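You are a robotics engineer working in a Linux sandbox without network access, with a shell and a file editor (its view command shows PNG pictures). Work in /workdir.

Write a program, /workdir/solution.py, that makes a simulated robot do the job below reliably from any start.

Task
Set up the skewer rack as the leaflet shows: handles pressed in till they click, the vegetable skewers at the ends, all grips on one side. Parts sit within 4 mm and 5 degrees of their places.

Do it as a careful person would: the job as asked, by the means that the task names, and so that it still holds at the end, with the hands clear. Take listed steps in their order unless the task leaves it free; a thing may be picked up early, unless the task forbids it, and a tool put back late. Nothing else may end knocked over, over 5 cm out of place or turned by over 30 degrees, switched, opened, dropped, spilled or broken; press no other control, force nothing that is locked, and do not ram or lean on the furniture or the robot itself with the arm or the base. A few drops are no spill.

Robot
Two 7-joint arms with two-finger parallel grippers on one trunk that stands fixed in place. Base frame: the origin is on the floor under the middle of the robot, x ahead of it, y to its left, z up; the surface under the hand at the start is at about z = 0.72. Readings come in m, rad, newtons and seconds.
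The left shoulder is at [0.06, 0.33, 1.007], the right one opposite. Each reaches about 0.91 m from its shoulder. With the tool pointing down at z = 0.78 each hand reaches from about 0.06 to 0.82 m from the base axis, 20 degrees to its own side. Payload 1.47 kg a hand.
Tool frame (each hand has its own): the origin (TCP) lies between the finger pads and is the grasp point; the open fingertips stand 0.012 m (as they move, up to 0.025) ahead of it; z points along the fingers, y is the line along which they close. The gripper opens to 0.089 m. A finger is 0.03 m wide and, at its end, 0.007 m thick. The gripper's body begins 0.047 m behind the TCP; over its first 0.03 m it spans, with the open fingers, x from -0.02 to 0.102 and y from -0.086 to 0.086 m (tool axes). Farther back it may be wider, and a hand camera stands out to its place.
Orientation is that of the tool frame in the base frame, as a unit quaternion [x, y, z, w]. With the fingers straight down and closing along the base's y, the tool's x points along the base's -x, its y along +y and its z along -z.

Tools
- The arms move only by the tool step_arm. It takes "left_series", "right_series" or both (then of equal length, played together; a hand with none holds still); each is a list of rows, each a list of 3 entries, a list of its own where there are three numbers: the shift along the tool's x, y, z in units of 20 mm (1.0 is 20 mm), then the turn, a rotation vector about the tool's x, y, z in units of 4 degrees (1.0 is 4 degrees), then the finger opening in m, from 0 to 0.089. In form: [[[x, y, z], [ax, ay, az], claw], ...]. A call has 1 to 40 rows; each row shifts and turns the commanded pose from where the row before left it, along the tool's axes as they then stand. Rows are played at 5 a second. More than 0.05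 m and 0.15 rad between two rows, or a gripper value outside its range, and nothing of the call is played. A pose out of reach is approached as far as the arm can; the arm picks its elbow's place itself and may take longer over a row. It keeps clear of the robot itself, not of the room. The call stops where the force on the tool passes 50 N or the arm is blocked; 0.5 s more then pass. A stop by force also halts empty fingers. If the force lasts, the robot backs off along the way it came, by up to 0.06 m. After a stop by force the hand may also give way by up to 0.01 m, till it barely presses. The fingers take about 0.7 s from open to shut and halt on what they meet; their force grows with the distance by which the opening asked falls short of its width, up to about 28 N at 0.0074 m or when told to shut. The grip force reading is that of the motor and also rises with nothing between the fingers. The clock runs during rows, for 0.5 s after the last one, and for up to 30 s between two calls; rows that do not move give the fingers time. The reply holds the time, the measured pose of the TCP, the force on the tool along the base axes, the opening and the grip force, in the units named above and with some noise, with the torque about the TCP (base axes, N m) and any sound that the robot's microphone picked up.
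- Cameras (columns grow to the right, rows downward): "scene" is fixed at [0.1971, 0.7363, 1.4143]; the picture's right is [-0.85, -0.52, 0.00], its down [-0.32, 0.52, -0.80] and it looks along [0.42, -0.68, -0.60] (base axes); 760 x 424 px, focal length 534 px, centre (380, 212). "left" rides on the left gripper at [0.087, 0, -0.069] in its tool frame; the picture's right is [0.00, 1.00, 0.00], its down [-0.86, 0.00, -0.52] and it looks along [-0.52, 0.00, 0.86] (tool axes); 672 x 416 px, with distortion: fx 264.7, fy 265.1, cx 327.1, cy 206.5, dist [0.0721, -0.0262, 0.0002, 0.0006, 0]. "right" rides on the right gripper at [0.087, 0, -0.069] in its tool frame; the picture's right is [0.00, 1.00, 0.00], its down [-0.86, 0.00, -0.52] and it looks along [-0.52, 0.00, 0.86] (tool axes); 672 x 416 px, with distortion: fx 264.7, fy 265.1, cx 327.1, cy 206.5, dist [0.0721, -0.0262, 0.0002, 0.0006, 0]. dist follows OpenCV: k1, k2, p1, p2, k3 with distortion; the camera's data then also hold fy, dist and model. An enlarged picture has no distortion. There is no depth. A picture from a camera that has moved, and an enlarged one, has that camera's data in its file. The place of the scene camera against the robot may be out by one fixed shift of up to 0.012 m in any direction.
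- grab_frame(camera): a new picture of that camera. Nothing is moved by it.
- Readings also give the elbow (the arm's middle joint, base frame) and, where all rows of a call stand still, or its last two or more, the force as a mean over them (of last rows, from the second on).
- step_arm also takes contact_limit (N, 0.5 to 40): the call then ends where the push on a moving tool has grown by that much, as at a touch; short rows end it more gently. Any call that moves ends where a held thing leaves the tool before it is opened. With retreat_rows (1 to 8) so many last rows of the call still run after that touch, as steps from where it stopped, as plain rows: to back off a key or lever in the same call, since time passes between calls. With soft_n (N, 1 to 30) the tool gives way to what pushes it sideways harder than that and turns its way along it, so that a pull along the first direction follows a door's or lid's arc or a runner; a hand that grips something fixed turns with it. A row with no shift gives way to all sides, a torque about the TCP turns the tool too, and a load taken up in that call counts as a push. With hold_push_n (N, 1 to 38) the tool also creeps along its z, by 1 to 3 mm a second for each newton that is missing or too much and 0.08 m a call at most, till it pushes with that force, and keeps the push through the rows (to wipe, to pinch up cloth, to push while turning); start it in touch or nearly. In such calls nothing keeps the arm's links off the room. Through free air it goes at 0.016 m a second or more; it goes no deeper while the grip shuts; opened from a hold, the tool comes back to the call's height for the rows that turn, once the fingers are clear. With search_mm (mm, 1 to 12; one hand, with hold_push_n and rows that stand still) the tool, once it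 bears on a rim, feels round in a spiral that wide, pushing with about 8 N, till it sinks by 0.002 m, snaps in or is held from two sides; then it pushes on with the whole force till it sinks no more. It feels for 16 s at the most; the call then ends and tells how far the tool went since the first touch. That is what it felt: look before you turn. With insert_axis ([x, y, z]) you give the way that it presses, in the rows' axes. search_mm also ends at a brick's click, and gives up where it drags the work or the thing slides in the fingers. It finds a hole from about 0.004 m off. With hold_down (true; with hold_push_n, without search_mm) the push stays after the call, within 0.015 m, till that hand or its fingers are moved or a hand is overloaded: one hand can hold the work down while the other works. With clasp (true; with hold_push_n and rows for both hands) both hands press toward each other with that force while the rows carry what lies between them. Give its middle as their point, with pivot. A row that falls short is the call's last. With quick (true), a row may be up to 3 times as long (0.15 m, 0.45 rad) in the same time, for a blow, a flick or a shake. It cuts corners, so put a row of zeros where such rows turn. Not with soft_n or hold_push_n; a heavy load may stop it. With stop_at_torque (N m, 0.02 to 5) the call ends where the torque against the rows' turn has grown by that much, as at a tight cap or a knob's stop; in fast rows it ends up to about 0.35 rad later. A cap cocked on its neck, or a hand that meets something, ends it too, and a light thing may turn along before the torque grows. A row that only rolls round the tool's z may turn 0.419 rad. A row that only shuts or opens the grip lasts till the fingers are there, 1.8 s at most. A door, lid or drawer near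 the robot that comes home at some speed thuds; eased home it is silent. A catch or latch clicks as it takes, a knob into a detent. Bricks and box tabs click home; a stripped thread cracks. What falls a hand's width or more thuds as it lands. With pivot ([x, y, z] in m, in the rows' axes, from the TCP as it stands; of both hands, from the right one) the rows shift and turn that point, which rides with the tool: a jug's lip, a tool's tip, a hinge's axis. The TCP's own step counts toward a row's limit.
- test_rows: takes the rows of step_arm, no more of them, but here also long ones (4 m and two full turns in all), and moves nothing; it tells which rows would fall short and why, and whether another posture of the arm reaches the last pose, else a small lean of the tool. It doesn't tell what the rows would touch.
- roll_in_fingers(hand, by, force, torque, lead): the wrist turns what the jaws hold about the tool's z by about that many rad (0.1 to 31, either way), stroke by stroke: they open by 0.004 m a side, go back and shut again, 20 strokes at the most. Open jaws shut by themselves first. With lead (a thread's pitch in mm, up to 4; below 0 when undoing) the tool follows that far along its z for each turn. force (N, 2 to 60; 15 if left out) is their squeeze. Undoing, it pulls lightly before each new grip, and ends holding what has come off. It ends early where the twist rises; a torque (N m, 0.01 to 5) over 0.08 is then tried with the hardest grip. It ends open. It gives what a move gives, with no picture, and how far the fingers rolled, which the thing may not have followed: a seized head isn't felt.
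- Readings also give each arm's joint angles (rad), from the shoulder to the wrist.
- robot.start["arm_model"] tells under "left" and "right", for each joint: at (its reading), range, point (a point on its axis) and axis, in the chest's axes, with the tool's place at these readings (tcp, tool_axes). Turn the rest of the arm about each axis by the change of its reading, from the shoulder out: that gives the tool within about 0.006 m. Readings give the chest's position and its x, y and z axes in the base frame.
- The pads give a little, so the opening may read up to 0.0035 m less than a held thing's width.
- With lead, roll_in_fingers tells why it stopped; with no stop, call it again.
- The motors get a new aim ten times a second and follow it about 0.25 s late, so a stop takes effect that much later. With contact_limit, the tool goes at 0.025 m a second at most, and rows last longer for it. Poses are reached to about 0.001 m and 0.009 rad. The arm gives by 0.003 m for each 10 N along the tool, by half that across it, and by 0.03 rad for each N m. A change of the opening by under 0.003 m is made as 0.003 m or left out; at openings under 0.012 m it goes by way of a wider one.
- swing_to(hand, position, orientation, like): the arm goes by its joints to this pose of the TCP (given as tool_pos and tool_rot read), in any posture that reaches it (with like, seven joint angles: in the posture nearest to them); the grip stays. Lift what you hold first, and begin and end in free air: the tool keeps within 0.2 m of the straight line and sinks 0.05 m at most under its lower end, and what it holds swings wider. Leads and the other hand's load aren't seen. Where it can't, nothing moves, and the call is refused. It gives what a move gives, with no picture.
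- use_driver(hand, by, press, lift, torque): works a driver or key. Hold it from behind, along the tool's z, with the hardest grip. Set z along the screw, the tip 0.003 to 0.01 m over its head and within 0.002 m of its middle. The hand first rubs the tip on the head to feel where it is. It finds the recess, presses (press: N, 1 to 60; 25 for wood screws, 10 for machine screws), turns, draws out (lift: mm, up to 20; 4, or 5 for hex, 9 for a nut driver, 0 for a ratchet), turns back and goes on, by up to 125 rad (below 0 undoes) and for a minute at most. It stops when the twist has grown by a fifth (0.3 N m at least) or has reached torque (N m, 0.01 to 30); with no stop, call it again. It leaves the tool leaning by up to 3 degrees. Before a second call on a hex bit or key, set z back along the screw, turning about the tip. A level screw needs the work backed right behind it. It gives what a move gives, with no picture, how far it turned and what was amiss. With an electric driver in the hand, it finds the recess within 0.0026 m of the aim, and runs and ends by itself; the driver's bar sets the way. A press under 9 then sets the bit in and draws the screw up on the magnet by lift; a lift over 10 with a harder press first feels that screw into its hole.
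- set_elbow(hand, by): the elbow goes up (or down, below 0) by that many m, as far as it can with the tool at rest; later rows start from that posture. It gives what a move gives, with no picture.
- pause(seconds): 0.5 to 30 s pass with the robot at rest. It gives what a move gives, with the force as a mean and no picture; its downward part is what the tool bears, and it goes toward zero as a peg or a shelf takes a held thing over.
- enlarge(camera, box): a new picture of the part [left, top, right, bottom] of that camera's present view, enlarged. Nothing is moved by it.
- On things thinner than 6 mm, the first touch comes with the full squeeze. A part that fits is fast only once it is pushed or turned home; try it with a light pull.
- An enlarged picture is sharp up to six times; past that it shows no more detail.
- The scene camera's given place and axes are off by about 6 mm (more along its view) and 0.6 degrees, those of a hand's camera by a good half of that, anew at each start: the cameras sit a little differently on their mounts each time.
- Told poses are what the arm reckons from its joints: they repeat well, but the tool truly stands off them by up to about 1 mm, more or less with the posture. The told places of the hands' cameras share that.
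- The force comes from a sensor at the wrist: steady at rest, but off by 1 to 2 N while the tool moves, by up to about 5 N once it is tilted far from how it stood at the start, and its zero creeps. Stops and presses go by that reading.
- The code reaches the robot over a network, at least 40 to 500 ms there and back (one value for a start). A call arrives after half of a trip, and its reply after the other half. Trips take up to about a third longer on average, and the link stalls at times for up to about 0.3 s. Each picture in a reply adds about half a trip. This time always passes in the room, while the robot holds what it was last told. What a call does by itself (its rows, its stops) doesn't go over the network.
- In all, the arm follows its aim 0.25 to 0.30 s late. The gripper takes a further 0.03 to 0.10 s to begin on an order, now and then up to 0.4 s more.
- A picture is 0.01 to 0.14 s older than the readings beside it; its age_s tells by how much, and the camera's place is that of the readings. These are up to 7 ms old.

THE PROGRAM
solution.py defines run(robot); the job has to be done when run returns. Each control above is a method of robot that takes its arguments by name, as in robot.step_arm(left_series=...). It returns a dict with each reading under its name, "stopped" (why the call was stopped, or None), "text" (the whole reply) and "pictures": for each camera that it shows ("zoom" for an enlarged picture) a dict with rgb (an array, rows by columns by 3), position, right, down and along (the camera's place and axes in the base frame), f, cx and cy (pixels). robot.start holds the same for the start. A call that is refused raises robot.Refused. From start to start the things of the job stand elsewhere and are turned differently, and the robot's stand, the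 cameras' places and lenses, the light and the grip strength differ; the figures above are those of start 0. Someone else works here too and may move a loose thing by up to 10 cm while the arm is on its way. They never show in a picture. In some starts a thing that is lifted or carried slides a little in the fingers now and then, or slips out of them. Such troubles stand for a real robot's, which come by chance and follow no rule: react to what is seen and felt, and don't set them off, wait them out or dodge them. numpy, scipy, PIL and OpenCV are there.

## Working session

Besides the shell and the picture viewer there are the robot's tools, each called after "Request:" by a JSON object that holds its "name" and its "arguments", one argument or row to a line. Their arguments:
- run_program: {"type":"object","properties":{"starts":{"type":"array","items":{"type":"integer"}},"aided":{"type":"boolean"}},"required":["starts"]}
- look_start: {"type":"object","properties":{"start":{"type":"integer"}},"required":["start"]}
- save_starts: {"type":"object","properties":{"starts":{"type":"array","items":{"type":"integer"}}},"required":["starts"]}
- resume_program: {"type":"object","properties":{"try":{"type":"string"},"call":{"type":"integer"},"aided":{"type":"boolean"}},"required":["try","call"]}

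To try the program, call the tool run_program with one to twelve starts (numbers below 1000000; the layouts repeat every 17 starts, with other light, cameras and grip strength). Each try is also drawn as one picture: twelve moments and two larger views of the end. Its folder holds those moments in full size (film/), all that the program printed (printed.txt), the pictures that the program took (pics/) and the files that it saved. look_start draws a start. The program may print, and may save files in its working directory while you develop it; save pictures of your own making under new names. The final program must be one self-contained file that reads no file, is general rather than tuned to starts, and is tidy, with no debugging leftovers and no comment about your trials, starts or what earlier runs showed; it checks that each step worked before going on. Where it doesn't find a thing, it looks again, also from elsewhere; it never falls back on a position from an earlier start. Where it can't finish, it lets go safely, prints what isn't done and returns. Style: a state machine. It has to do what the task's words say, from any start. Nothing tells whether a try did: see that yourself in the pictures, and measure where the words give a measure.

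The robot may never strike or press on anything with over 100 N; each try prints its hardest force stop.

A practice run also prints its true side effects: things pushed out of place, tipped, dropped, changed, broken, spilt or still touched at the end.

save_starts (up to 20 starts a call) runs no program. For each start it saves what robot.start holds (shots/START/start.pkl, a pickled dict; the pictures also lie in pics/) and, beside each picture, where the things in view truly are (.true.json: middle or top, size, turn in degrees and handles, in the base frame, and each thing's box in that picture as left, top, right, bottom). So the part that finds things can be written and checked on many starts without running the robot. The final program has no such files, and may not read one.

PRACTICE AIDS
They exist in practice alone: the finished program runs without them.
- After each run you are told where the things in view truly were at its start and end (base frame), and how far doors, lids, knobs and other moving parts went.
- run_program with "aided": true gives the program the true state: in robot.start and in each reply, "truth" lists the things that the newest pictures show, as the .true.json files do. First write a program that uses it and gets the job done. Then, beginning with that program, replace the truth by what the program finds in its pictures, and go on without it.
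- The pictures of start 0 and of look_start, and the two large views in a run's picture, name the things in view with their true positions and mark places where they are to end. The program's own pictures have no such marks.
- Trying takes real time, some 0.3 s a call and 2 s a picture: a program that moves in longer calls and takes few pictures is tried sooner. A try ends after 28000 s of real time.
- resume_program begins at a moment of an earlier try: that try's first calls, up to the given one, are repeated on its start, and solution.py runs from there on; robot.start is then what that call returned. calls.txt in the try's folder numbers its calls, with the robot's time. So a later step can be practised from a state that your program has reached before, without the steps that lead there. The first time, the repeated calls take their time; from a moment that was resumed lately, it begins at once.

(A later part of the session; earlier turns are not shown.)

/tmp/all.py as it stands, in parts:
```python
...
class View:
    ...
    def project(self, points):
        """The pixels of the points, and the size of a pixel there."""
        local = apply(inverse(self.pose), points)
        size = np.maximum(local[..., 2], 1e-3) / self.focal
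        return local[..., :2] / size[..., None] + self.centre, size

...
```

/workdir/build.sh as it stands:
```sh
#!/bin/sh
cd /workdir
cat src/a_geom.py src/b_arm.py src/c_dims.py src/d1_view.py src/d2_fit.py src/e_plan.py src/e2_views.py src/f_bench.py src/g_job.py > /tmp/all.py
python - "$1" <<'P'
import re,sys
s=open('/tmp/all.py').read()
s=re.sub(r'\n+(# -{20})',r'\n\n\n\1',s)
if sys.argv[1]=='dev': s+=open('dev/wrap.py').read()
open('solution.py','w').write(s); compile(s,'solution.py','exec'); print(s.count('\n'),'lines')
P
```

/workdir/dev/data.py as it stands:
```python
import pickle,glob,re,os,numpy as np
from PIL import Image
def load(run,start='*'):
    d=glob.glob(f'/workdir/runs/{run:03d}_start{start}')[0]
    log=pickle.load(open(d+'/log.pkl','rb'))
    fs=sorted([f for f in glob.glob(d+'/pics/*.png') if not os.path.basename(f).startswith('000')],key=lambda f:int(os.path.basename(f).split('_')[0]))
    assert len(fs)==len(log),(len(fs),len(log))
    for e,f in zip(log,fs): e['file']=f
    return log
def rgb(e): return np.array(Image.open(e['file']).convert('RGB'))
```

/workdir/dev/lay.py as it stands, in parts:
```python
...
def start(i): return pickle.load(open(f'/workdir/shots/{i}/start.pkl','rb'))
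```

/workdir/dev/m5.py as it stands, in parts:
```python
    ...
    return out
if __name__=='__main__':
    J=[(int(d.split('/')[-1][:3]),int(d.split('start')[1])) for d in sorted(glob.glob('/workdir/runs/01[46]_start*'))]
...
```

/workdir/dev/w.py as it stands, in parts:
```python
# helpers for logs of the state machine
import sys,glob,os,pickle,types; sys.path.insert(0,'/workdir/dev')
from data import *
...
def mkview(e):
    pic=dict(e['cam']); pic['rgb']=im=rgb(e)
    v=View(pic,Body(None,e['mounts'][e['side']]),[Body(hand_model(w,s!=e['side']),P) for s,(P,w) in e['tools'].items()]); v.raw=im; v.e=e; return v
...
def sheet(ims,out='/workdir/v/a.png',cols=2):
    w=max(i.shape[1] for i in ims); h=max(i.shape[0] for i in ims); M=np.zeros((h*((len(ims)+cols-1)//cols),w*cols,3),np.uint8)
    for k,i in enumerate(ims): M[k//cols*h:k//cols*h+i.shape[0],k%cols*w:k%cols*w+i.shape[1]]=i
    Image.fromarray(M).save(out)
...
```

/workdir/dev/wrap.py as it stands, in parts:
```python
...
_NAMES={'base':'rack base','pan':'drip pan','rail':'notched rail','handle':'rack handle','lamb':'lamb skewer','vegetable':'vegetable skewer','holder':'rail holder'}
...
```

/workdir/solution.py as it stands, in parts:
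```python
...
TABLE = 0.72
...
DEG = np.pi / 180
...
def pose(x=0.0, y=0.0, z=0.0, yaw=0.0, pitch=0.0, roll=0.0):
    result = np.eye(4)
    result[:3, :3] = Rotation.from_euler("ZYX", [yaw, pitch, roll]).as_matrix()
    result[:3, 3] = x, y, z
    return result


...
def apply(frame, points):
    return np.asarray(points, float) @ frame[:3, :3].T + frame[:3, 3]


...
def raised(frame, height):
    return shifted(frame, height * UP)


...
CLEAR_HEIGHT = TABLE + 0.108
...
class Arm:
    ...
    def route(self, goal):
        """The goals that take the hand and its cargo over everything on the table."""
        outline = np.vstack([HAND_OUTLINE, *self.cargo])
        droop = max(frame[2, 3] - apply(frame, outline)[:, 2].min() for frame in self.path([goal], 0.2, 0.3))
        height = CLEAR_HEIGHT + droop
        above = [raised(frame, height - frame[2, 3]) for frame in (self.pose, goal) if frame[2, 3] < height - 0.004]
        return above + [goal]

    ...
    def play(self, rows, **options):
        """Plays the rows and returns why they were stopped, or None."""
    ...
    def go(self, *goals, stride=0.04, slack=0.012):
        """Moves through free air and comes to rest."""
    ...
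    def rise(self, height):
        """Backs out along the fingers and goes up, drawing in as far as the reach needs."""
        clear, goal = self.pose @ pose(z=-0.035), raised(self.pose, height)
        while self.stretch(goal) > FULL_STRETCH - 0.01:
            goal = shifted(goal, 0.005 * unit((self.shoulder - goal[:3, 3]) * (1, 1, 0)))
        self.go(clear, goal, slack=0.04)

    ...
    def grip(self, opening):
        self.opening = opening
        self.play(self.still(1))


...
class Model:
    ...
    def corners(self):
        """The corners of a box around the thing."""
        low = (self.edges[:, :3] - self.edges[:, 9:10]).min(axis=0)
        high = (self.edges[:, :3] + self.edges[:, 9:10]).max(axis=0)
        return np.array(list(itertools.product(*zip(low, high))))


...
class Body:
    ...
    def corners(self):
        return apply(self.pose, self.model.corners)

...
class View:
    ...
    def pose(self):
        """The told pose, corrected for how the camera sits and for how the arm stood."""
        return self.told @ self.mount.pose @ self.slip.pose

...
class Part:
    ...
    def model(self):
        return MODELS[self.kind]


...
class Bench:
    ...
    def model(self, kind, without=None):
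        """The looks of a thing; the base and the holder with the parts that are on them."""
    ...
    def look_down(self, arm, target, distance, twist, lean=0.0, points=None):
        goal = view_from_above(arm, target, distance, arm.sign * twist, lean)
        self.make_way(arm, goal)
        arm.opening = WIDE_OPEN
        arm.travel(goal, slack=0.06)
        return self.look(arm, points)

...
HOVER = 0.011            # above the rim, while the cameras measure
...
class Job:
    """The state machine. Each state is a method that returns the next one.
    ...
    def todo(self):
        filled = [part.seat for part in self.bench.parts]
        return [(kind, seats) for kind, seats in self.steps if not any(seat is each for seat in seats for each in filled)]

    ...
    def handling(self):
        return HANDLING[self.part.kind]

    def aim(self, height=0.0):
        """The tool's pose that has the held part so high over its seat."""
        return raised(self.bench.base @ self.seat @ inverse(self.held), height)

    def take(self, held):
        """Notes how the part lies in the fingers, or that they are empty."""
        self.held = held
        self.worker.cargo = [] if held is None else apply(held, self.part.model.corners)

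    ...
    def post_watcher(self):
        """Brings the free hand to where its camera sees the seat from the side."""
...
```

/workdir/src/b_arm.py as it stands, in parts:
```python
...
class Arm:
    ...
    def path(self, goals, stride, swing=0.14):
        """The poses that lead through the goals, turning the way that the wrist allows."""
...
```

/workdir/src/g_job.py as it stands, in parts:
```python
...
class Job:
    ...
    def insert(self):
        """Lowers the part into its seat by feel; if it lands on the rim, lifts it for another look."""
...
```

```bash
cd /workdir; cat > dev/inj_data.py <<'E'


# ---- drop data collection
import random as _rnd
def _inject(job,tap):
    rng=_rnd.Random(int(tap.start['left_tool_pos'][0]*1e4+tap.start['right_tool_pos'][1]*1e4))
    mode=rng.choice(['early','early','late'])
    drops={'early':['rail','handle','lamb']+(['pan'] if rng.random()<0.5 else []),'late':['handle','lamb','vegetable']}[mode]; print('MODE',mode,drops)
    carry0=Job.carry; count=collections.Counter()
    def carry(self):
        if self.part.kind not in drops: return carry0(self)
        self.now='carry'; w=self.worker; b=self.bench; part=self.part
        self.post_watcher(); w.go(raised(w.pose,0.03),stride=0.015)
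        rows=w.rows(w.route(self.aim())[:-1],0.03); n=len(rows); u=rng.random()
        if u<0.8:
            k=max(1,int(n*u/0.8)); rows=rows[:k+2]
            for r in rows[k:]: r[2]=self.handling.thickness+0.012
            w.opening=self.handling.thickness+0.012; w.play(rows)
        else:
            w.play(rows); w.go(self.aim(self.handling.mouth+HOVER)); w.grip(self.handling.thickness+0.012)
        tap.pause(seconds=1.0)
        where=apply(w.pose@self.held,part.model.corners.mean(axis=0)); where[2]=TABLE+0.02
        print('DROPPED',part.kind,'u %.2f'%u,'at',where.round(3).tolist())
        self.now='seek'; w.cargo=[]; w.rise(0.11) if w.pose[2,3]<CLEAR_HEIGHT+0.06 else None
        arm=b.left if where[1]>-0.05 else b.right; seen={}
        for twist,lean in ((-110,0),(0,20),(110,0)):
            b.look_down(arm,where,0.32,twist*DEG,lean*DEG); tap.log[-1]['where']=where; tap.log[-1]['origin']=part.pose
            for t in tap.truth:
                if _NAMES[part.kind] in t['name'] and (t['tilt'] or part.kind=='pan'): seen[tuple(t['centre'])]=t
        print('   LIES',[(t['centre'],t['yaw'],t['tilt']) for t in seen.values()])
        self.take(None); b.parts.remove(part); self.steps.remove(self.todo[0]); self.part=None; count[part.kind]+=1
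        if mode=='early' and count['lamb']==2: return self.finish
        return self.survey
    Job.carry=carry
_judge=lambda *a:None
E
sed -i 's/g=globals(); tap=_Tap(robot); log=\[\]; scores=\[\]/g=globals(); tap=_Tap(robot); log=tap.log=[]; scores=[]/' dev/wrap.py
./build.sh dev; cat dev/inj_data.py >> solution.py
```

```text
1643 lines
```

Request:
{"name": "run_program", "arguments": {
  "starts": [52,54,55,57,58,59,60,61],
  "aided": true
}}

```text
start 52: the program ran to its end; ended at 846 s after 399 calls; force stops 1, the hardest at 60 N; side effects: none; picture: runs/018_start52/film.png
truly, at the start (base frame, m): skewer rack base middle [0.502, -0.018, 0.731], turned -155.0 degrees; drip pan middle [0.856, 0.258, 0.733], turned 6.0 degrees; notched rail middle [0.499, 0.264, 0.756], turned -86.0 degrees; notched rail middle [0.554, 0.268, 0.756], turned -86.0 degrees; vegetable skewer middle [0.556, -0.285, 0.737], turned -81.0 degrees; lamb skewer middle [0.55, -0.244, 0.737], turned -83.0 degrees; lamb skewer middle [0.561, -0.326, 0.737], turned -82.0 degrees; lamb skewer middle [0.577, -0.447, 0.737], turned -83.0 degrees; lamb skewer middle [0.566, -0.367, 0.737], turned -81.0 degrees; vegetable skewer middle [0.572, -0.407, 0.737], turned -82.0 degrees; rack handle middle [0.437, 0.321, 0.765], turned 4.0 degrees; rack handle middle [0.445, 0.201, 0.765], turned 4.0 degrees; rail holder middle [0.497, 0.264, 0.73], turned -86.0 degrees; skewer platter middle [0.567, -0.346, 0.725], turned -82.0 degrees; press lid middle [0.55, 0.46, 0.737], turned -90.0 degrees
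truly, at the end (base frame, m): skewer rack base middle [0.502, -0.018, 0.731], turned -155.0 degrees; drip pan middle [0.503, -0.016, 0.741], turned 25.0 degrees; notched rail middle [0.532, -0.08, 0.758], turned -155.0 degrees; notched rail middle [0.472, 0.048, 0.758], turned -155.0 degrees; vegetable skewer middle [0.586, 0.004, 0.778], turned 25.0 degrees; lamb skewer middle [0.555, -0.007, 0.778], turned 25.0 degrees; lamb skewer middle [0.518, -0.01, 0.778], turned 26.0 degrees; lamb skewer middle [0.577, -0.447, 0.737], turned -83.0 degrees; lamb skewer middle [0.503, -0.173, 0.738], turned 154.0 degrees; vegetable skewer middle [0.433, -0.067, 0.778], turned 25.0 degrees; rack handle middle [0.49, -0.007, 0.739], turned -3.0 degrees; rack handle middle [0.638, 0.047, 0.742], turned -150.0 degrees; skewer platter middle [0.567, -0.346, 0.725], turned -82.0 degrees; rail holder middle [0.497, 0.264, 0.73], turned -86.0 degrees; press spindle middle [0.66, 0.47, 0.772], turned -90.0 degrees; press lid middle [0.55, 0.46, 0.737], turned -90.0 degrees

start 54: the program ran to its end; ended at 908 s after 409 calls; force stops 0; side effects: none; picture: runs/018_start54/film.png
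truly, at the start (base frame, m): skewer rack base middle [0.588, 0.036, 0.731], turned 157.0 degrees; drip pan middle [0.697, 0.304, 0.733], turned -92.0 degrees; notched rail middle [0.527, 0.315, 0.756], turned -101.0 degrees; notched rail middle [0.581, 0.304, 0.756], turned -101.0 degrees; vegetable skewer middle [0.685, -0.248, 0.737], turned -91.0 degrees; lamb skewer middle [0.686, -0.207, 0.737], turned -93.0 degrees; lamb skewer middle [0.683, -0.289, 0.737], turned -91.0 degrees; lamb skewer middle [0.679, -0.412, 0.737], turned -92.0 degrees; lamb skewer middle [0.682, -0.33, 0.737], turned -91.0 degrees; vegetable skewer middle [0.681, -0.371, 0.737], turned -92.0 degrees; rack handle middle [0.482, 0.385, 0.765], turned -11.0 degrees; rack handle middle [0.459, 0.267, 0.765], turned -11.0 degrees; skewer platter middle [0.686, -0.309, 0.725], turned -92.0 degrees; rail holder middle [0.525, 0.315, 0.73], turned -101.0 degrees
truly, at the end (base frame, m): skewer rack base middle [0.588, 0.036, 0.731], turned 157.0 degrees; drip pan middle [0.589, 0.036, 0.741], turned 157.0 degrees; notched rail middle [0.617, 0.102, 0.758], turned 157.0 degrees; notched rail middle [0.561, -0.028, 0.758], turned 157.0 degrees; vegetable skewer middle [0.666, -0.013, 0.793], turned -27.0 degrees; lamb skewer middle [0.636, -0.012, 0.776], turned -73.0 degrees; lamb skewer middle [0.6, -0.129, 0.731], turned 13.0 degrees; lamb skewer middle [0.679, -0.412, 0.737], turned -92.0 degrees; lamb skewer middle [0.679, -0.331, 0.737], turned -91.0 degrees; vegetable skewer middle [0.681, -0.371, 0.737], turned -92.0 degrees; rack handle middle [0.471, 0.086, 0.769], turned -23.0 degrees; rack handle middle [0.745, -0.023, 0.737], turned 156.0 degrees; rail holder middle [0.525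, 0.315, 0.73], turned -102.0 degrees; press lid middle [0.55, 0.51, 0.737], turned -90.0 degrees; skewer platter middle [0.686, -0.309, 0.725], turned -92.0 degrees; press spindle middle [0.66, 0.52, 0.772], turned -90.0 degrees

start 55: the program ran to its end; ended at 530 s after 244 calls; force stops 0; side effects: none; picture: runs/018_start55/film.png
truly, at the start (base frame, m): skewer rack base middle [0.521, 0.028, 0.731], turned -165.0 degrees; drip pan middle [0.772, 0.437, 0.733], turned 0.0 degrees; notched rail middle [0.489, 0.335, 0.756], turned -112.0 degrees; notched rail middle [0.54, 0.314, 0.756], turned -112.0 degrees; vegetable skewer middle [0.627, -0.193, 0.737], turned -87.0 degrees; lamb skewer middle [0.625, -0.152, 0.737], turned -89.0 degrees; lamb skewer middle [0.628, -0.234, 0.737], turned -87.0 degrees; lamb skewer middle [0.634, -0.357, 0.737], turned -88.0 degrees; lamb skewer middle [0.63, -0.275, 0.737], turned -87.0 degrees; vegetable skewer middle [0.632, -0.316, 0.737], turned -88.0 degrees; rack handle middle [0.458, 0.412, 0.765], turned -22.0 degrees; rack handle middle [0.413, 0.301, 0.765], turned -22.0 degrees; skewer platter middle [0.632, -0.254, 0.725], turned -88.0 degrees; rail holder middle [0.487, 0.335, 0.73], turned -112.0 degrees
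truly, at the end (base frame, m): skewer rack base middle [0.521, 0.028, 0.731], turned -165.0 degrees; drip pan middle [0.52, 0.028, 0.741], turned 15.0 degrees; notched rail middle [0.486, 0.239, 0.747], turned -112.0 degrees; notched rail middle [0.541, 0.312, 0.756], turned -112.0 degrees; vegetable skewer middle [0.627, -0.193, 0.737], turned -87.0 degrees; lamb skewer middle [0.622, -0.151, 0.737], turned -89.0 degrees; lamb skewer middle [0.512, 0.018, 0.751], turned 48.0 degrees; lamb skewer middle [0.634, -0.357, 0.737], turned -88.0 degrees; lamb skewer middle [0.63, -0.275, 0.737], turned -87.0 degrees; vegetable skewer middle [0.632, -0.316, 0.737], turned -88.0 degrees; rack handle middle [0.397, 0.0, 0.776], turned -154.0 degrees; rack handle middle [0.412, 0.301, 0.765], turned -22.0 degrees; rail holder middle [0.487, 0.335, 0.73], turned -112.0 degrees; skewer platter middle [0.632, -0.254, 0.725], turned -88.0 degrees; press lid middle [0.55, 0.56, 0.737], turned -90.0 degrees; press spindle middle [0.66, 0.57, 0.772], turned -90.0 degrees

start 57: the program ran to its end; ended at 500 s after 247 calls; force stops 0; side effects: none; picture: runs/018_start57/film.png
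truly, at the start (base frame, m): skewer rack base middle [0.663, 0.044, 0.731], turned 162.0 degrees; drip pan middle [0.757, 0.35, 0.733], turned -119.0 degrees; notched rail middle [0.496, 0.32, 0.756], turned -54.0 degrees; notched rail middle [0.541, 0.352, 0.756], turned -54.0 degrees; vegetable skewer middle [0.66, -0.189, 0.737], turned -91.0 degrees; lamb skewer middle [0.662, -0.148, 0.737], turned -93.0 degrees; lamb skewer middle [0.658, -0.23, 0.737], turned -92.0 degrees; lamb skewer middle [0.653, -0.353, 0.737], turned -93.0 degrees; lamb skewer middle [0.657, -0.271, 0.737], turned -91.0 degrees; vegetable skewer middle [0.655, -0.312, 0.737], turned -92.0 degrees; rack handle middle [0.414, 0.335, 0.765], turned 36.0 degrees; rack handle middle [0.484, 0.238, 0.765], turned 36.0 degrees; rail holder middle [0.495, 0.319, 0.73], turned -54.0 degrees; skewer platter middle [0.661, -0.251, 0.725], turned -92.0 degrees
truly, at the end (base frame, m): skewer rack base middle [0.628, 0.052, 0.731], turned 163.0 degrees; drip pan middle [0.63, 0.052, 0.741], turned 163.0 degrees; notched rail middle [0.583, -0.071, 0.721], turned -11.0 degrees; notched rail middle [0.648, 0.118, 0.758], turned -17.0 degrees; vegetable skewer middle [0.66, -0.189, 0.737], turned -91.0 degrees; lamb skewer middle [0.697, -0.097, 0.737], turned 100.0 degrees; lamb skewer middle [0.629, -0.072, 0.748], turned 117.0 degrees; lamb skewer middle [0.653, -0.353, 0.737], turned -93.0 degrees; lamb skewer middle [0.657, -0.271, 0.737], turned -91.0 degrees; vegetable skewer middle [0.655, -0.312, 0.737], turned -92.0 degrees; rack handle middle [0.506, 0.09, 0.769], turned -17.0 degrees; rack handle middle [0.506, 0.254, 0.747], turned 36.0 degrees; rail holder middle [0.492, 0.318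, 0.73], turned -55.0 degrees; skewer platter middle [0.661, -0.251, 0.725], turned -92.0 degrees; press lid middle [0.6, 0.56, 0.737], turned -90.0 degrees; press spindle middle [0.71, 0.57, 0.772], turned -90.0 degrees

start 58: the program ran to its end; ended at 533 s after 224 calls; force stops 0; side effects: none; picture: runs/018_start58/film.png
truly, at the start (base frame, m): skewer rack base middle [0.601, 0.059, 0.731], turned 174.0 degrees; drip pan middle [0.844, 0.36, 0.733], turned -161.0 degrees; notched rail middle [0.626, 0.306, 0.756], turned -80.0 degrees; notched rail middle [0.68, 0.316, 0.756], turned -80.0 degrees; vegetable skewer middle [0.7, -0.162, 0.737], turned -81.0 degrees; lamb skewer middle [0.693, -0.121, 0.737], turned -83.0 degrees; lamb skewer middle [0.705, -0.203, 0.737], turned -81.0 degrees; lamb skewer middle [0.723, -0.324, 0.737], turned -82.0 degrees; lamb skewer middle [0.711, -0.243, 0.737], turned -81.0 degrees; vegetable skewer middle [0.717, -0.284, 0.737], turned -82.0 degrees; rack handle middle [0.559, 0.356, 0.765], turned 10.0 degrees; rack handle middle [0.579, 0.238, 0.765], turned 10.0 degrees; skewer platter middle [0.711, -0.223, 0.725], turned -82.0 degrees; rail holder middle [0.624, 0.306, 0.73], turned -80.0 degrees
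truly, at the end (base frame, m): skewer rack base middle [0.601, 0.059, 0.731], turned 174.0 degrees; drip pan middle [0.665, 0.142, 0.755], turned -169.0 degrees; notched rail middle [0.626, 0.307, 0.756], turned -80.0 degrees; notched rail middle [0.68, 0.315, 0.756], turned -80.0 degrees; vegetable skewer middle [0.7, -0.161, 0.737], turned -81.0 degrees; lamb skewer middle [0.675, -0.033, 0.754], turned -27.0 degrees; lamb skewer middle [0.697, -0.166, 0.76], turned -74.0 degrees; lamb skewer middle [0.723, -0.324, 0.737], turned -82.0 degrees; lamb skewer middle [0.711, -0.243, 0.737], turned -81.0 degrees; vegetable skewer middle [0.717, -0.284, 0.737], turned -82.0 degrees; rack handle middle [0.552, 0.314, 0.742], turned 13.0 degrees; rack handle middle [0.583, 0.258, 0.737], turned -65.0 degrees; rail holder middle [0.624, 0.306, 0.73], turned -80.0 degrees; press lid middle [0.65, 0.51, 0.737], turned -90.0 degrees; skewer platter middle [0.711, -0.223, 0.725], turned -82.0 degrees; press spindle middle [0.76, 0.52, 0.772], turned -90.0 degrees

start 59: the program ran to its end; ended at 966 s after 424 calls; force stops 0; side effects: none; picture: runs/018_start59/film.png
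truly, at the start (base frame, m): skewer rack base middle [0.585, 0.06, 0.731], turned 27.0 degrees; drip pan middle [0.715, 0.331, 0.733], turned -83.0 degrees; notched rail middle [0.536, 0.356, 0.756], turned -77.0 degrees; notched rail middle [0.59, 0.369, 0.756], turned -77.0 degrees; vegetable skewer middle [0.633, -0.169, 0.737], turned -92.0 degrees; lamb skewer middle [0.635, -0.128, 0.737], turned -94.0 degrees; lamb skewer middle [0.631, -0.21, 0.737], turned -93.0 degrees; lamb skewer middle [0.624, -0.333, 0.737], turned -94.0 degrees; lamb skewer middle [0.628, -0.251, 0.737], turned -92.0 degrees; vegetable skewer middle [0.626, -0.292, 0.737], turned -93.0 degrees; rack handle middle [0.466, 0.402, 0.765], turned 13.0 degrees; rack handle middle [0.493, 0.285, 0.765], turned 13.0 degrees; rail holder middle [0.534, 0.356, 0.73], turned -77.0 degrees; skewer platter middle [0.632, -0.23, 0.725], turned -93.0 degrees
truly, at the end (base frame, m): skewer rack base middle [0.585, 0.06, 0.731], turned 27.0 degrees; drip pan middle [0.583, 0.062, 0.741], turned -153.0 degrees; notched rail middle [0.617, -0.003, 0.758], turned -153.0 degrees; notched rail middle [0.552, 0.121, 0.758], turned -153.0 degrees; vegetable skewer middle [0.668, 0.089, 0.795], turned 27.0 degrees; lamb skewer middle [0.64, 0.055, 0.778], turned -24.0 degrees; lamb skewer middle [0.686, -0.054, 0.732], turned 155.0 degrees; lamb skewer middle [0.619, -0.325, 0.737], turned -100.0 degrees; lamb skewer middle [0.578, 0.038, 0.791], turned 27.0 degrees; vegetable skewer middle [0.626, -0.292, 0.737], turned -93.0 degrees; rack handle middle [0.471, 0.001, 0.769], turned 28.0 degrees; rack handle middle [0.651, 0.072, 0.751], turned 147.0 degrees; rail holder middle [0.534, 0.356,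 0.73], turned -77.0 degrees; skewer platter middle [0.632, -0.23, 0.725], turned -93.0 degrees; press lid middle [0.55, 0.56, 0.737], turned -90.0 degrees; press spindle middle [0.66, 0.57, 0.772], turned -90.0 degrees

start 60: the program ran to its end; ended at 793 s after 375 calls; force stops 0; side effects: none; picture: runs/018_start60/film.png
truly, at the start (base frame, m): skewer rack base middle [0.67, -0.017, 0.731], turned 91.0 degrees; drip pan middle [0.874, 0.315, 0.733], turned -154.0 degrees; notched rail middle [0.549, 0.282, 0.756], turned -69.0 degrees; notched rail middle [0.6, 0.302, 0.756], turned -69.0 degrees; vegetable skewer middle [0.703, -0.309, 0.737], turned -90.0 degrees; lamb skewer middle [0.704, -0.267, 0.737], turned -92.0 degrees; lamb skewer middle [0.702, -0.349, 0.737], turned -91.0 degrees; lamb skewer middle [0.699, -0.472, 0.737], turned -92.0 degrees; lamb skewer middle [0.701, -0.391, 0.737], turned -90.0 degrees; vegetable skewer middle [0.7, -0.431, 0.737], turned -91.0 degrees; rack handle middle [0.473, 0.316, 0.765], turned 21.0 degrees; rack handle middle [0.517, 0.205, 0.765], turned 21.0 degrees; skewer platter middle [0.705, -0.37, 0.725], turned -91.0 degrees; rail holder middle [0.547, 0.281, 0.73], turned -69.0 degrees
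truly, at the end (base frame, m): skewer rack base middle [0.634, -0.006, 0.731], turned 91.0 degrees; drip pan middle [0.635, -0.006, 0.741], turned 91.0 degrees; notched rail middle [0.706, -0.004, 0.758], turned -89.0 degrees; notched rail middle [0.561, -0.007, 0.758], turned -89.0 degrees; vegetable skewer middle [0.718, -0.372, 0.737], turned -93.0 degrees; lamb skewer middle [0.707, -0.146, 0.749], turned -78.0 degrees; lamb skewer middle [0.654, -0.176, 0.746], turned 53.0 degrees; lamb skewer middle [0.699, -0.472, 0.737], turned -92.0 degrees; lamb skewer middle [0.636, -0.074, 0.784], turned -108.0 degrees; vegetable skewer middle [0.663, -0.296, 0.737], turned -94.0 degrees; rack handle middle [0.631, 0.122, 0.769], turned 92.0 degrees; rack handle middle [0.644, 0.011, 0.739], turned -110.0 degrees; rail holder middle [0.547, 0.281, 0.73], turned -69.0 degrees; press lid middle [0.6, 0.46, 0.737], turned -90.0 degrees; press spindle middle [0.71, 0.47, 0.772], turned -90.0 degrees; skewer platter middle [0.705, -0.37, 0.725], turned -91.0 degrees

start 61: the program ran to its end; ended at 742 s after 368 calls; force stops 0; side effects: none; picture: runs/018_start61/film.png
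truly, at the start (base frame, m): skewer rack base middle [0.524, 0.035, 0.731], turned 0.0 degrees; drip pan middle [0.801, 0.237, 0.733], turned -92.0 degrees; notched rail middle [0.595, 0.273, 0.756], turned -84.0 degrees; notched rail middle [0.65, 0.278, 0.756], turned -84.0 degrees; vegetable skewer middle [0.627, -0.172, 0.737], turned -91.0 degrees; lamb skewer middle [0.628, -0.13, 0.737], turned -93.0 degrees; lamb skewer middle [0.625, -0.213, 0.737], turned -91.0 degrees; lamb skewer middle [0.621, -0.335, 0.737], turned -92.0 degrees; lamb skewer middle [0.624, -0.254, 0.737], turned -91.0 degrees; vegetable skewer middle [0.623, -0.294, 0.737], turned -92.0 degrees; rack handle middle [0.531, 0.327, 0.765], turned 6.0 degrees; rack handle middle [0.543, 0.208, 0.765], turned 6.0 degrees; rail holder middle [0.593, 0.273, 0.73], turned -84.0 degrees; skewer platter middle [0.628, -0.233, 0.725], turned -92.0 degrees
truly, at the end (base frame, m): skewer rack base middle [0.524, 0.035, 0.731], turned 0.0 degrees; drip pan middle [0.523, 0.035, 0.741], turned 179.0 degrees; notched rail middle [0.523, -0.034, 0.758], turned 180.0 degrees; notched rail middle [0.525, 0.104, 0.758], turned 180.0 degrees; vegetable skewer middle [0.623, -0.189, 0.737], turned -59.0 degrees; lamb skewer middle [0.623, -0.138, 0.737], turned -97.0 degrees; lamb skewer middle [0.609, -0.071, 0.734], turned -70.0 degrees; lamb skewer middle [0.538, -0.124, 0.755], turned -46.0 degrees; lamb skewer middle [0.524, 0.003, 0.794], turned -10.0 degrees; vegetable skewer middle [0.619, -0.294, 0.737], turned -93.0 degrees; rack handle middle [0.402, 0.16, 0.727], turned 144.0 degrees; rack handle middle [0.652, 0.035, 0.769], turned 0.0 degrees; rail holder middle [0.592, 0.272, 0.73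], turned -84.0 degrees; skewer platter middle [0.628, -0.233, 0.725], turned -92.0 degrees; press lid middle [0.6, 0.51, 0.737], turned -90.0 degrees; press spindle middle [0.71, 0.52, 0.772], turned -90.0 degrees
```

```bash
cd /workdir; for d in runs/018_start*; do echo == $d; grep -E "MODE|fingers |DROPPED|LIES|STOPPED|^[a-z_]+: |CRASH|Not in" $d/out.txt | sed 's/; the commanded.* t / t /' | cut -c1-170 | grep -v "^ *fingers" | tr '\n' '|' | sed 's/|   LIES/ /g' | tr '|' '\n' | head -16; grep "^ *fingers" $d/out.txt | tr '\n' ' '; echo; done
```

```text
== runs/018_start52
MODE late ['handle', 'lamb', 'vegetable']
DROPPED handle u 0.74 at [0.619, 0.036, 0.74]  [([0.638, 0.047, 0.742], -150.0, 118)]
DROPPED handle u 0.77 at [0.388, -0.07, 0.74]  [([0.49, -0.007, 0.739], -3.0, 88), ([0.638, 0.047, 0.742], -150.0, 118)]
DROPPED lamb u 0.93 at [0.558, -0.014, 0.74]  []
DROPPED lamb u 0.87 at [0.527, -0.029, 0.74]  []
DROPPED lamb u 0.51 at [0.529, -0.124, 0.74]  [([0.505, -0.177, 0.737], 157.0, 175)]
      STOPPED stopped in row 2 (right hand): the force on the tool passed its limit at 60 N (the readings are from after the stop) t 540.0 call 265 [[0.5558, -0.0711, 0.8
approach: the right arm stopped: stopped in row 2 (right hand): the force on the tool passed its limit at 60 N (the readings are from after the stop); the commanded pose 
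DROPPED lamb u 0.40 at [0.489, -0.134, 0.74]  [([0.501, -0.178, 0.737], 156.0, 175)]
grasp: the fingers met something above the vegetable skewer
DROPPED vegetable u 0.81 at [0.589, -0.001, 0.74]  []
DROPPED vegetable u 0.96 at [0.435, -0.073, 0.74]  []
    fingers left [0.76] [ 2.5 -1.1 -3.4]     fingers right [0.66] [ 0.5 -3.1  0. ] 
== runs/018_start54
MODE late ['handle', 'lamb', 'vegetable']
DROPPED handle u 0.97 at [0.705, -0.016, 0.74]  [([0.745, -0.023, 0.737], 156.0, 107)]
DROPPED handle u 0.86 at [0.471, 0.086, 0.74]  [([0.745, -0.023, 0.737], 156.0, 107)]
DROPPED lamb u 0.70 at [0.626, -0.004, 0.74]  [([0.641, -0.02, 0.797], -39.0, 4)]
DROPPED lamb u 0.25 at [0.67, -0.241, 0.74]  [([0.641, -0.02, 0.797], -39.0, 4)]
DROPPED lamb u 0.06 at [0.674, -0.331, 0.74]  [([0.641, -0.02, 0.797], -39.0, 4)]
DROPPED lamb u 0.58 at [0.565, -0.017, 0.74]  [([0.636, -0.012, 0.776], -73.0, 14), ([0.6, -0.129, 0.731], 13.0, 90)]
DROPPED vegetable u 0.91 at [0.658, -0.018, 0.74]  [([0.666, -0.013, 0.793], -27.0, 14)]
survey: the views of the base do not agree
survey: the views of the base do not agree
survey: the views of the base do not agree
survey: the views of the base do not agree
survey: the views of the base do not agree
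survey: the views of the base do not agree
survey: the views of the base do not agree
survey: the views of the base do not agree
    fingers left [0.63] [ 4.  -1.4 -3.6]     fingers right [0.65] [ 1.6 -3.5  1.3] 
== runs/018_start55
MODE early ['rail', 'handle', 'lamb']
grasp: the fingers met something above the drip pan
DROPPED rail u 0.17 at [0.54, 0.302, 0.74]  []
DROPPED rail u 0.48 at [0.497, 0.203, 0.74]  [([0.486, 0.239, 0.747], -112.0, 47), ([0.541, 0.312, 0.756], -112.0, 5)]
DROPPED handle u 0.08 at [0.412, 0.301, 0.74]  []
DROPPED handle u 0.77 at [0.399, -0.004, 0.74]  [([0.397, 0.0, 0.776], -154.0, 10)]
DROPPED lamb u 0.07 at [0.617, -0.152, 0.74]  []
DROPPED lamb u 0.63 at [0.556, -0.005, 0.74]  [([0.512, 0.018, 0.751], 48.0, 90)]
Not in place: lamb skewer, lamb skewer, vegetable skewer, vegetable skewer
    fingers left [0.77] [-1.5 -1.9 -0.1]     fingers right [0.72] [ 6.3 -0.   1.3] 
== runs/018_start57
MODE early ['rail', 'handle', 'lamb']
DROPPED rail u 0.71 at [0.608, -0.015, 0.74]  [([0.583, -0.071, 0.721], -11.0, 90)]
DROPPED rail u 0.85 at [0.649, 0.121, 0.74]  [([0.583, -0.071, 0.721], -11.0, 90), ([0.648, 0.118, 0.758], -17.0, 4)]
DROPPED handle u 0.17 at [0.49, 0.229, 0.74]  [([0.507, 0.254, 0.747], 36.0, 88)]
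DROPPED handle u 0.91 at [0.506, 0.092, 0.74]  [([0.506, 0.254, 0.747], 36.0, 88)]
DROPPED lamb u 0.51 at [0.679, -0.03, 0.74]  [([0.698, -0.102, 0.737], 98.0, 160)]
DROPPED lamb u 0.52 at [0.656, -0.055, 0.74]  [([0.697, -0.097, 0.737], 100.0, 136), ([0.629, -0.072, 0.748], 117.0, 170)]
Not in place: lamb skewer, lamb skewer, vegetable skewer, vegetable skewer
    fingers left [0.74] [-5.7  1.3  5.5]     fingers right [0.68] [ 0.2 -2.2  0.2] 
== runs/018_start58
MODE early ['rail', 'handle', 'lamb', 'pan']
DROPPED pan u 0.65 at [0.631, 0.096, 0.74]  [([0.665, 0.142, 0.755], -169.0, 1)]
DROPPED rail u 0.12 at [0.626, 0.308, 0.74]  [([0.627, 0.307, 0.756], -80.0, 4)]
DROPPED rail u 0.14 at [0.678, 0.311, 0.74]  []
DROPPED handle u 0.15 at [0.578, 0.239, 0.74]  [([0.58, 0.256, 0.741], -138.0, 101)]
DROPPED handle u 0.65 at [0.479, 0.09, 0.74]  [([0.552, 0.314, 0.742], 13.0, 113), ([0.583, 0.258, 0.737], -65.0, 87)]
DROPPED lamb u 0.56 at [0.667, 0.003, 0.74]  []
DROPPED lamb u 0.33 at [0.682, -0.112, 0.74]  []
Not in place: lamb skewer, lamb skewer, vegetable skewer, vegetable skewer
    fingers left [0.82] [ 4.8  1.7 -1.1]     fingers right [0.7] [-1.9  6.9  5. ] 
== runs/018_start59
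MODE late ['handle', 'lamb', 'vegetable']
DROPPED handle u 0.75 at [0.699, 0.118, 0.74]  [([0.652, 0.069, 0.751], 148.0, 113)]
DROPPED handle u 0.94 at [0.47, -0.0, 0.74]  [([0.652, 0.069, 0.751], 148.0, 113)]
DROPPED lamb u 0.63 at [0.644, 0.057, 0.74]  [([0.634, 0.06, 0.776], 85.0, 93)]
DROPPED lamb u 0.62 at [0.62, 0.027, 0.74]  [([0.635, 0.059, 0.776], -8.0, 37), ([0.686, -0.054, 0.732], 155.0, 180)]
DROPPED lamb u 0.82 at [0.579, 0.035, 0.74]  [([0.642, 0.055, 0.778], -23.0, 16), ([0.686, -0.054, 0.732], 155.0, 180), ([0.578, 0.038, 0.791], 28.0, 10)]
DROPPED lamb u 0.16 at [0.621, -0.292, 0.74]  [([0.642, 0.055, 0.778], -23.0, 16), ([0.686, -0.054, 0.732], 155.0, 180), ([0.578, 0.038, 0.791], 28.0, 10)]
DROPPED vegetable u 0.95 at [0.669, 0.081, 0.74]  [([0.668, 0.089, 0.795], 27.0, 10)]
survey: the views of the base do not agree
survey: the views of the base do not agree
survey: the views of the base do not agree
survey: the views of the base do not agree
survey: the views of the base do not agree
survey: the views of the base do not agree
survey: the views of the base do not agree
survey: the views of the base do not agree
    fingers left [0.75] [-0.8  4.6 -0.6]     fingers right [0.66] [-1.6  3.   1.3] 
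== runs/018_start60
MODE late ['handle', 'lamb', 'vegetable']
DROPPED handle u 0.56 at [0.609, -0.061, 0.74]  [([0.644, 0.011, 0.739], -110.0, 88)]
DROPPED handle u 0.92 at [0.63, 0.123, 0.74]  [([0.644, 0.011, 0.739], -110.0, 88)]
DROPPED lamb u 0.53 at [0.64, -0.058, 0.74]  [([0.701, -0.133, 0.748], -179.0, 89)]
DROPPED lamb u 0.60 at [0.629, -0.063, 0.74]  [([0.704, -0.135, 0.748], -179.0, 88), ([0.655, -0.113, 0.781], -102.0, 20)]
DROPPED lamb u 0.68 at [0.616, -0.041, 0.74]  [([0.705, -0.16, 0.732], -87.0, 90), ([0.656, -0.115, 0.768], -92.0, 46), ([0.636, -0.074, 0.784], -107.0, 59)]
DROPPED lamb u 0.33 at [0.675, -0.133, 0.74]  [([0.707, -0.146, 0.749], -78.0, 15), ([0.654, -0.176, 0.746], 53.0, 168), ([0.636, -0.074, 0.784], -108.0, 60)]
DROPPED vegetable u 0.10 at [0.712, -0.372, 0.74]  []
DROPPED vegetable u 0.46 at [0.65, -0.252, 0.74]  []
    fingers left [0.76] [-1.4 -2.3 -0.3]     fingers right [0.7] [ 0.4  3.9 -3. ] 
== runs/018_start61
MODE late ['handle', 'lamb', 'vegetable']
DROPPED handle u 0.86 at [0.65, 0.037, 0.74]  []
DROPPED handle u 0.52 at [0.439, 0.129, 0.74]  [([0.402, 0.16, 0.727], 144.0, 88)]
DROPPED lamb u 0.12 at [0.62, -0.129, 0.74]  []
DROPPED lamb u 0.51 at [0.586, -0.054, 0.74]  [([0.609, -0.071, 0.734], -70.0, 2)]
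DROPPED lamb u 0.75 at [0.505, 0.015, 0.74]  [([0.609, -0.071, 0.734], -70.0, 2), ([0.524, 0.002, 0.794], -10.0, 9)]
DROPPED lamb u 0.56 at [0.527, -0.073, 0.74]  [([0.609, -0.071, 0.734], -70.0, 2), ([0.537, -0.133, 0.755], -35.0, 3), ([0.524, 0.003, 0.794], -10.0, 9)]
grasp: the fingers met something above the vegetable skewer
DROPPED vegetable u 0.06 at [0.618, -0.174, 0.74]  [([0.623, -0.189, 0.737], -60.0, 90)]
DROPPED vegetable u 0.07 at [0.614, -0.294, 0.74]  [([0.623, -0.189, 0.737], -59.0, 90)]
    fingers left [0.71] [1.4 4.5 1.4]     fingers right [0.76] [ 1.5  3.  -5.9] 
```

```bash
cd /workdir; cat > dev/d1.py <<'E'
import sys; sys.path.insert(0,'/workdir/dev')
from w import *
def cases(run=18,starts=(52,54,55,57,58,59,60,61)):
    out=[]
    for s in starts:
        L=[e for e in load(run,s) if e['tag']=='seek']
        for i in range(0,len(L)-2,3): out.append((s,i//3,L[i:i+3]))
    return out
if __name__=='__main__':
    ims=[]
    for s,i,E in cases():
        if E[0]['kind'] in sys.argv[1].split(','):
            v=mkview(E[1]); c=v.project(E[1]['where'][None])[0][0].astype(int); x=np.clip(c[0]-150,0,372); y=np.clip(c[1]-110,0,196)
            im=v.raw[y:y+220,x:x+300].copy(); cv2.putText(im,f"{s}/{i} {E[0]['kind']}",(3,14),0,0.5,(255,255,0),2); ims.append(im)
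    sheet(ims[:25],cols=5)
E
python dev/d1.py pan,rail,handle; grep -B8 -A3 "STOPPED" runs/018_start52/out.txt | cut -c1-260; grep -B8 "grasp: the" runs/018_start55/out.txt | cut -c1-200
```

```text
    #80 search base [0.6, 0.43, 0.34, 0.45] ['err [ 2.  -0.   1.1] yaw -0.1 tilt 0.5/0']
    #81 track base [0.66] err [ 1.2 -0.9  0.7] yaw -0.0 tilt 0.3/0
    #82 track base [0.59, 0.59, 0.3, 0.26] err [ 1.7 -0.2  0.3] yaw -0.1 tilt 0.3/0
    #83 track base [0.63] err [ 1.5  0.2 -0.4] yaw -0.1 tilt 0.9/0
    surveyed err [ 1.5 -0.3  0. ] yaw -0.1 tilt 0.0/0 slips [1.1, 0.5, 0.6] sup 0.73
    #84 search lamb [0.72, 0.59, 0.72, 0.58] ['err [-25.8   0.4   0. ] yaw 0.2 tilt 0.0/175']
approach t=530 call 261 lamb
    #85 track lamb [0.46, 0.22, 0.51, 0.17] err [-25.4   2.8   0.1] yaw 0.3 tilt 0.0/175
      STOPPED stopped in row 2 (right hand): the force on the tool passed its limit at 60 N (the readings are from after the stop); the commanded pose is now the measured one t 540.0 call 265 [[0.5558, -0.0711, 0.8114]]
approach: the right arm stopped: stopped in row 2 (right hand): the force on the tool passed its limit at 60 N (the readings are from after the stop); the commanded pose is now the measured one
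recover t=540 call 265 
survey t=543 call 267 
approach t=66 call 32 pan
    #15 track pan [0.82, 0.82, 0.83, 0.76] err [0.4 0.  0.9] yaw -0.6 tilt 0.1/0
    #16 track pan [0.4, 0.78, 0.79, 0.53] err [-0.9  0.2  0.8] yaw -0.7 tilt 0.1/0
approach t=73 call 36 pan
    #17 track pan [0.82, 0.82, 0.82, 0.77] err [0.1 0.1 0.8] yaw -0.7 tilt 0.2/0
    #18 track pan [0.79, 0.79, 0.79, 0.79] err [0.  0.1 0.9] yaw -0.9 tilt 0.2/0
     left hold pitch/roll [20. -0.] err [0.2 0.2 0.3] yaw -0.7 tilt 0.0/0
  grasp t=77 call 40 
grasp: the fingers met something above the drip pan
```

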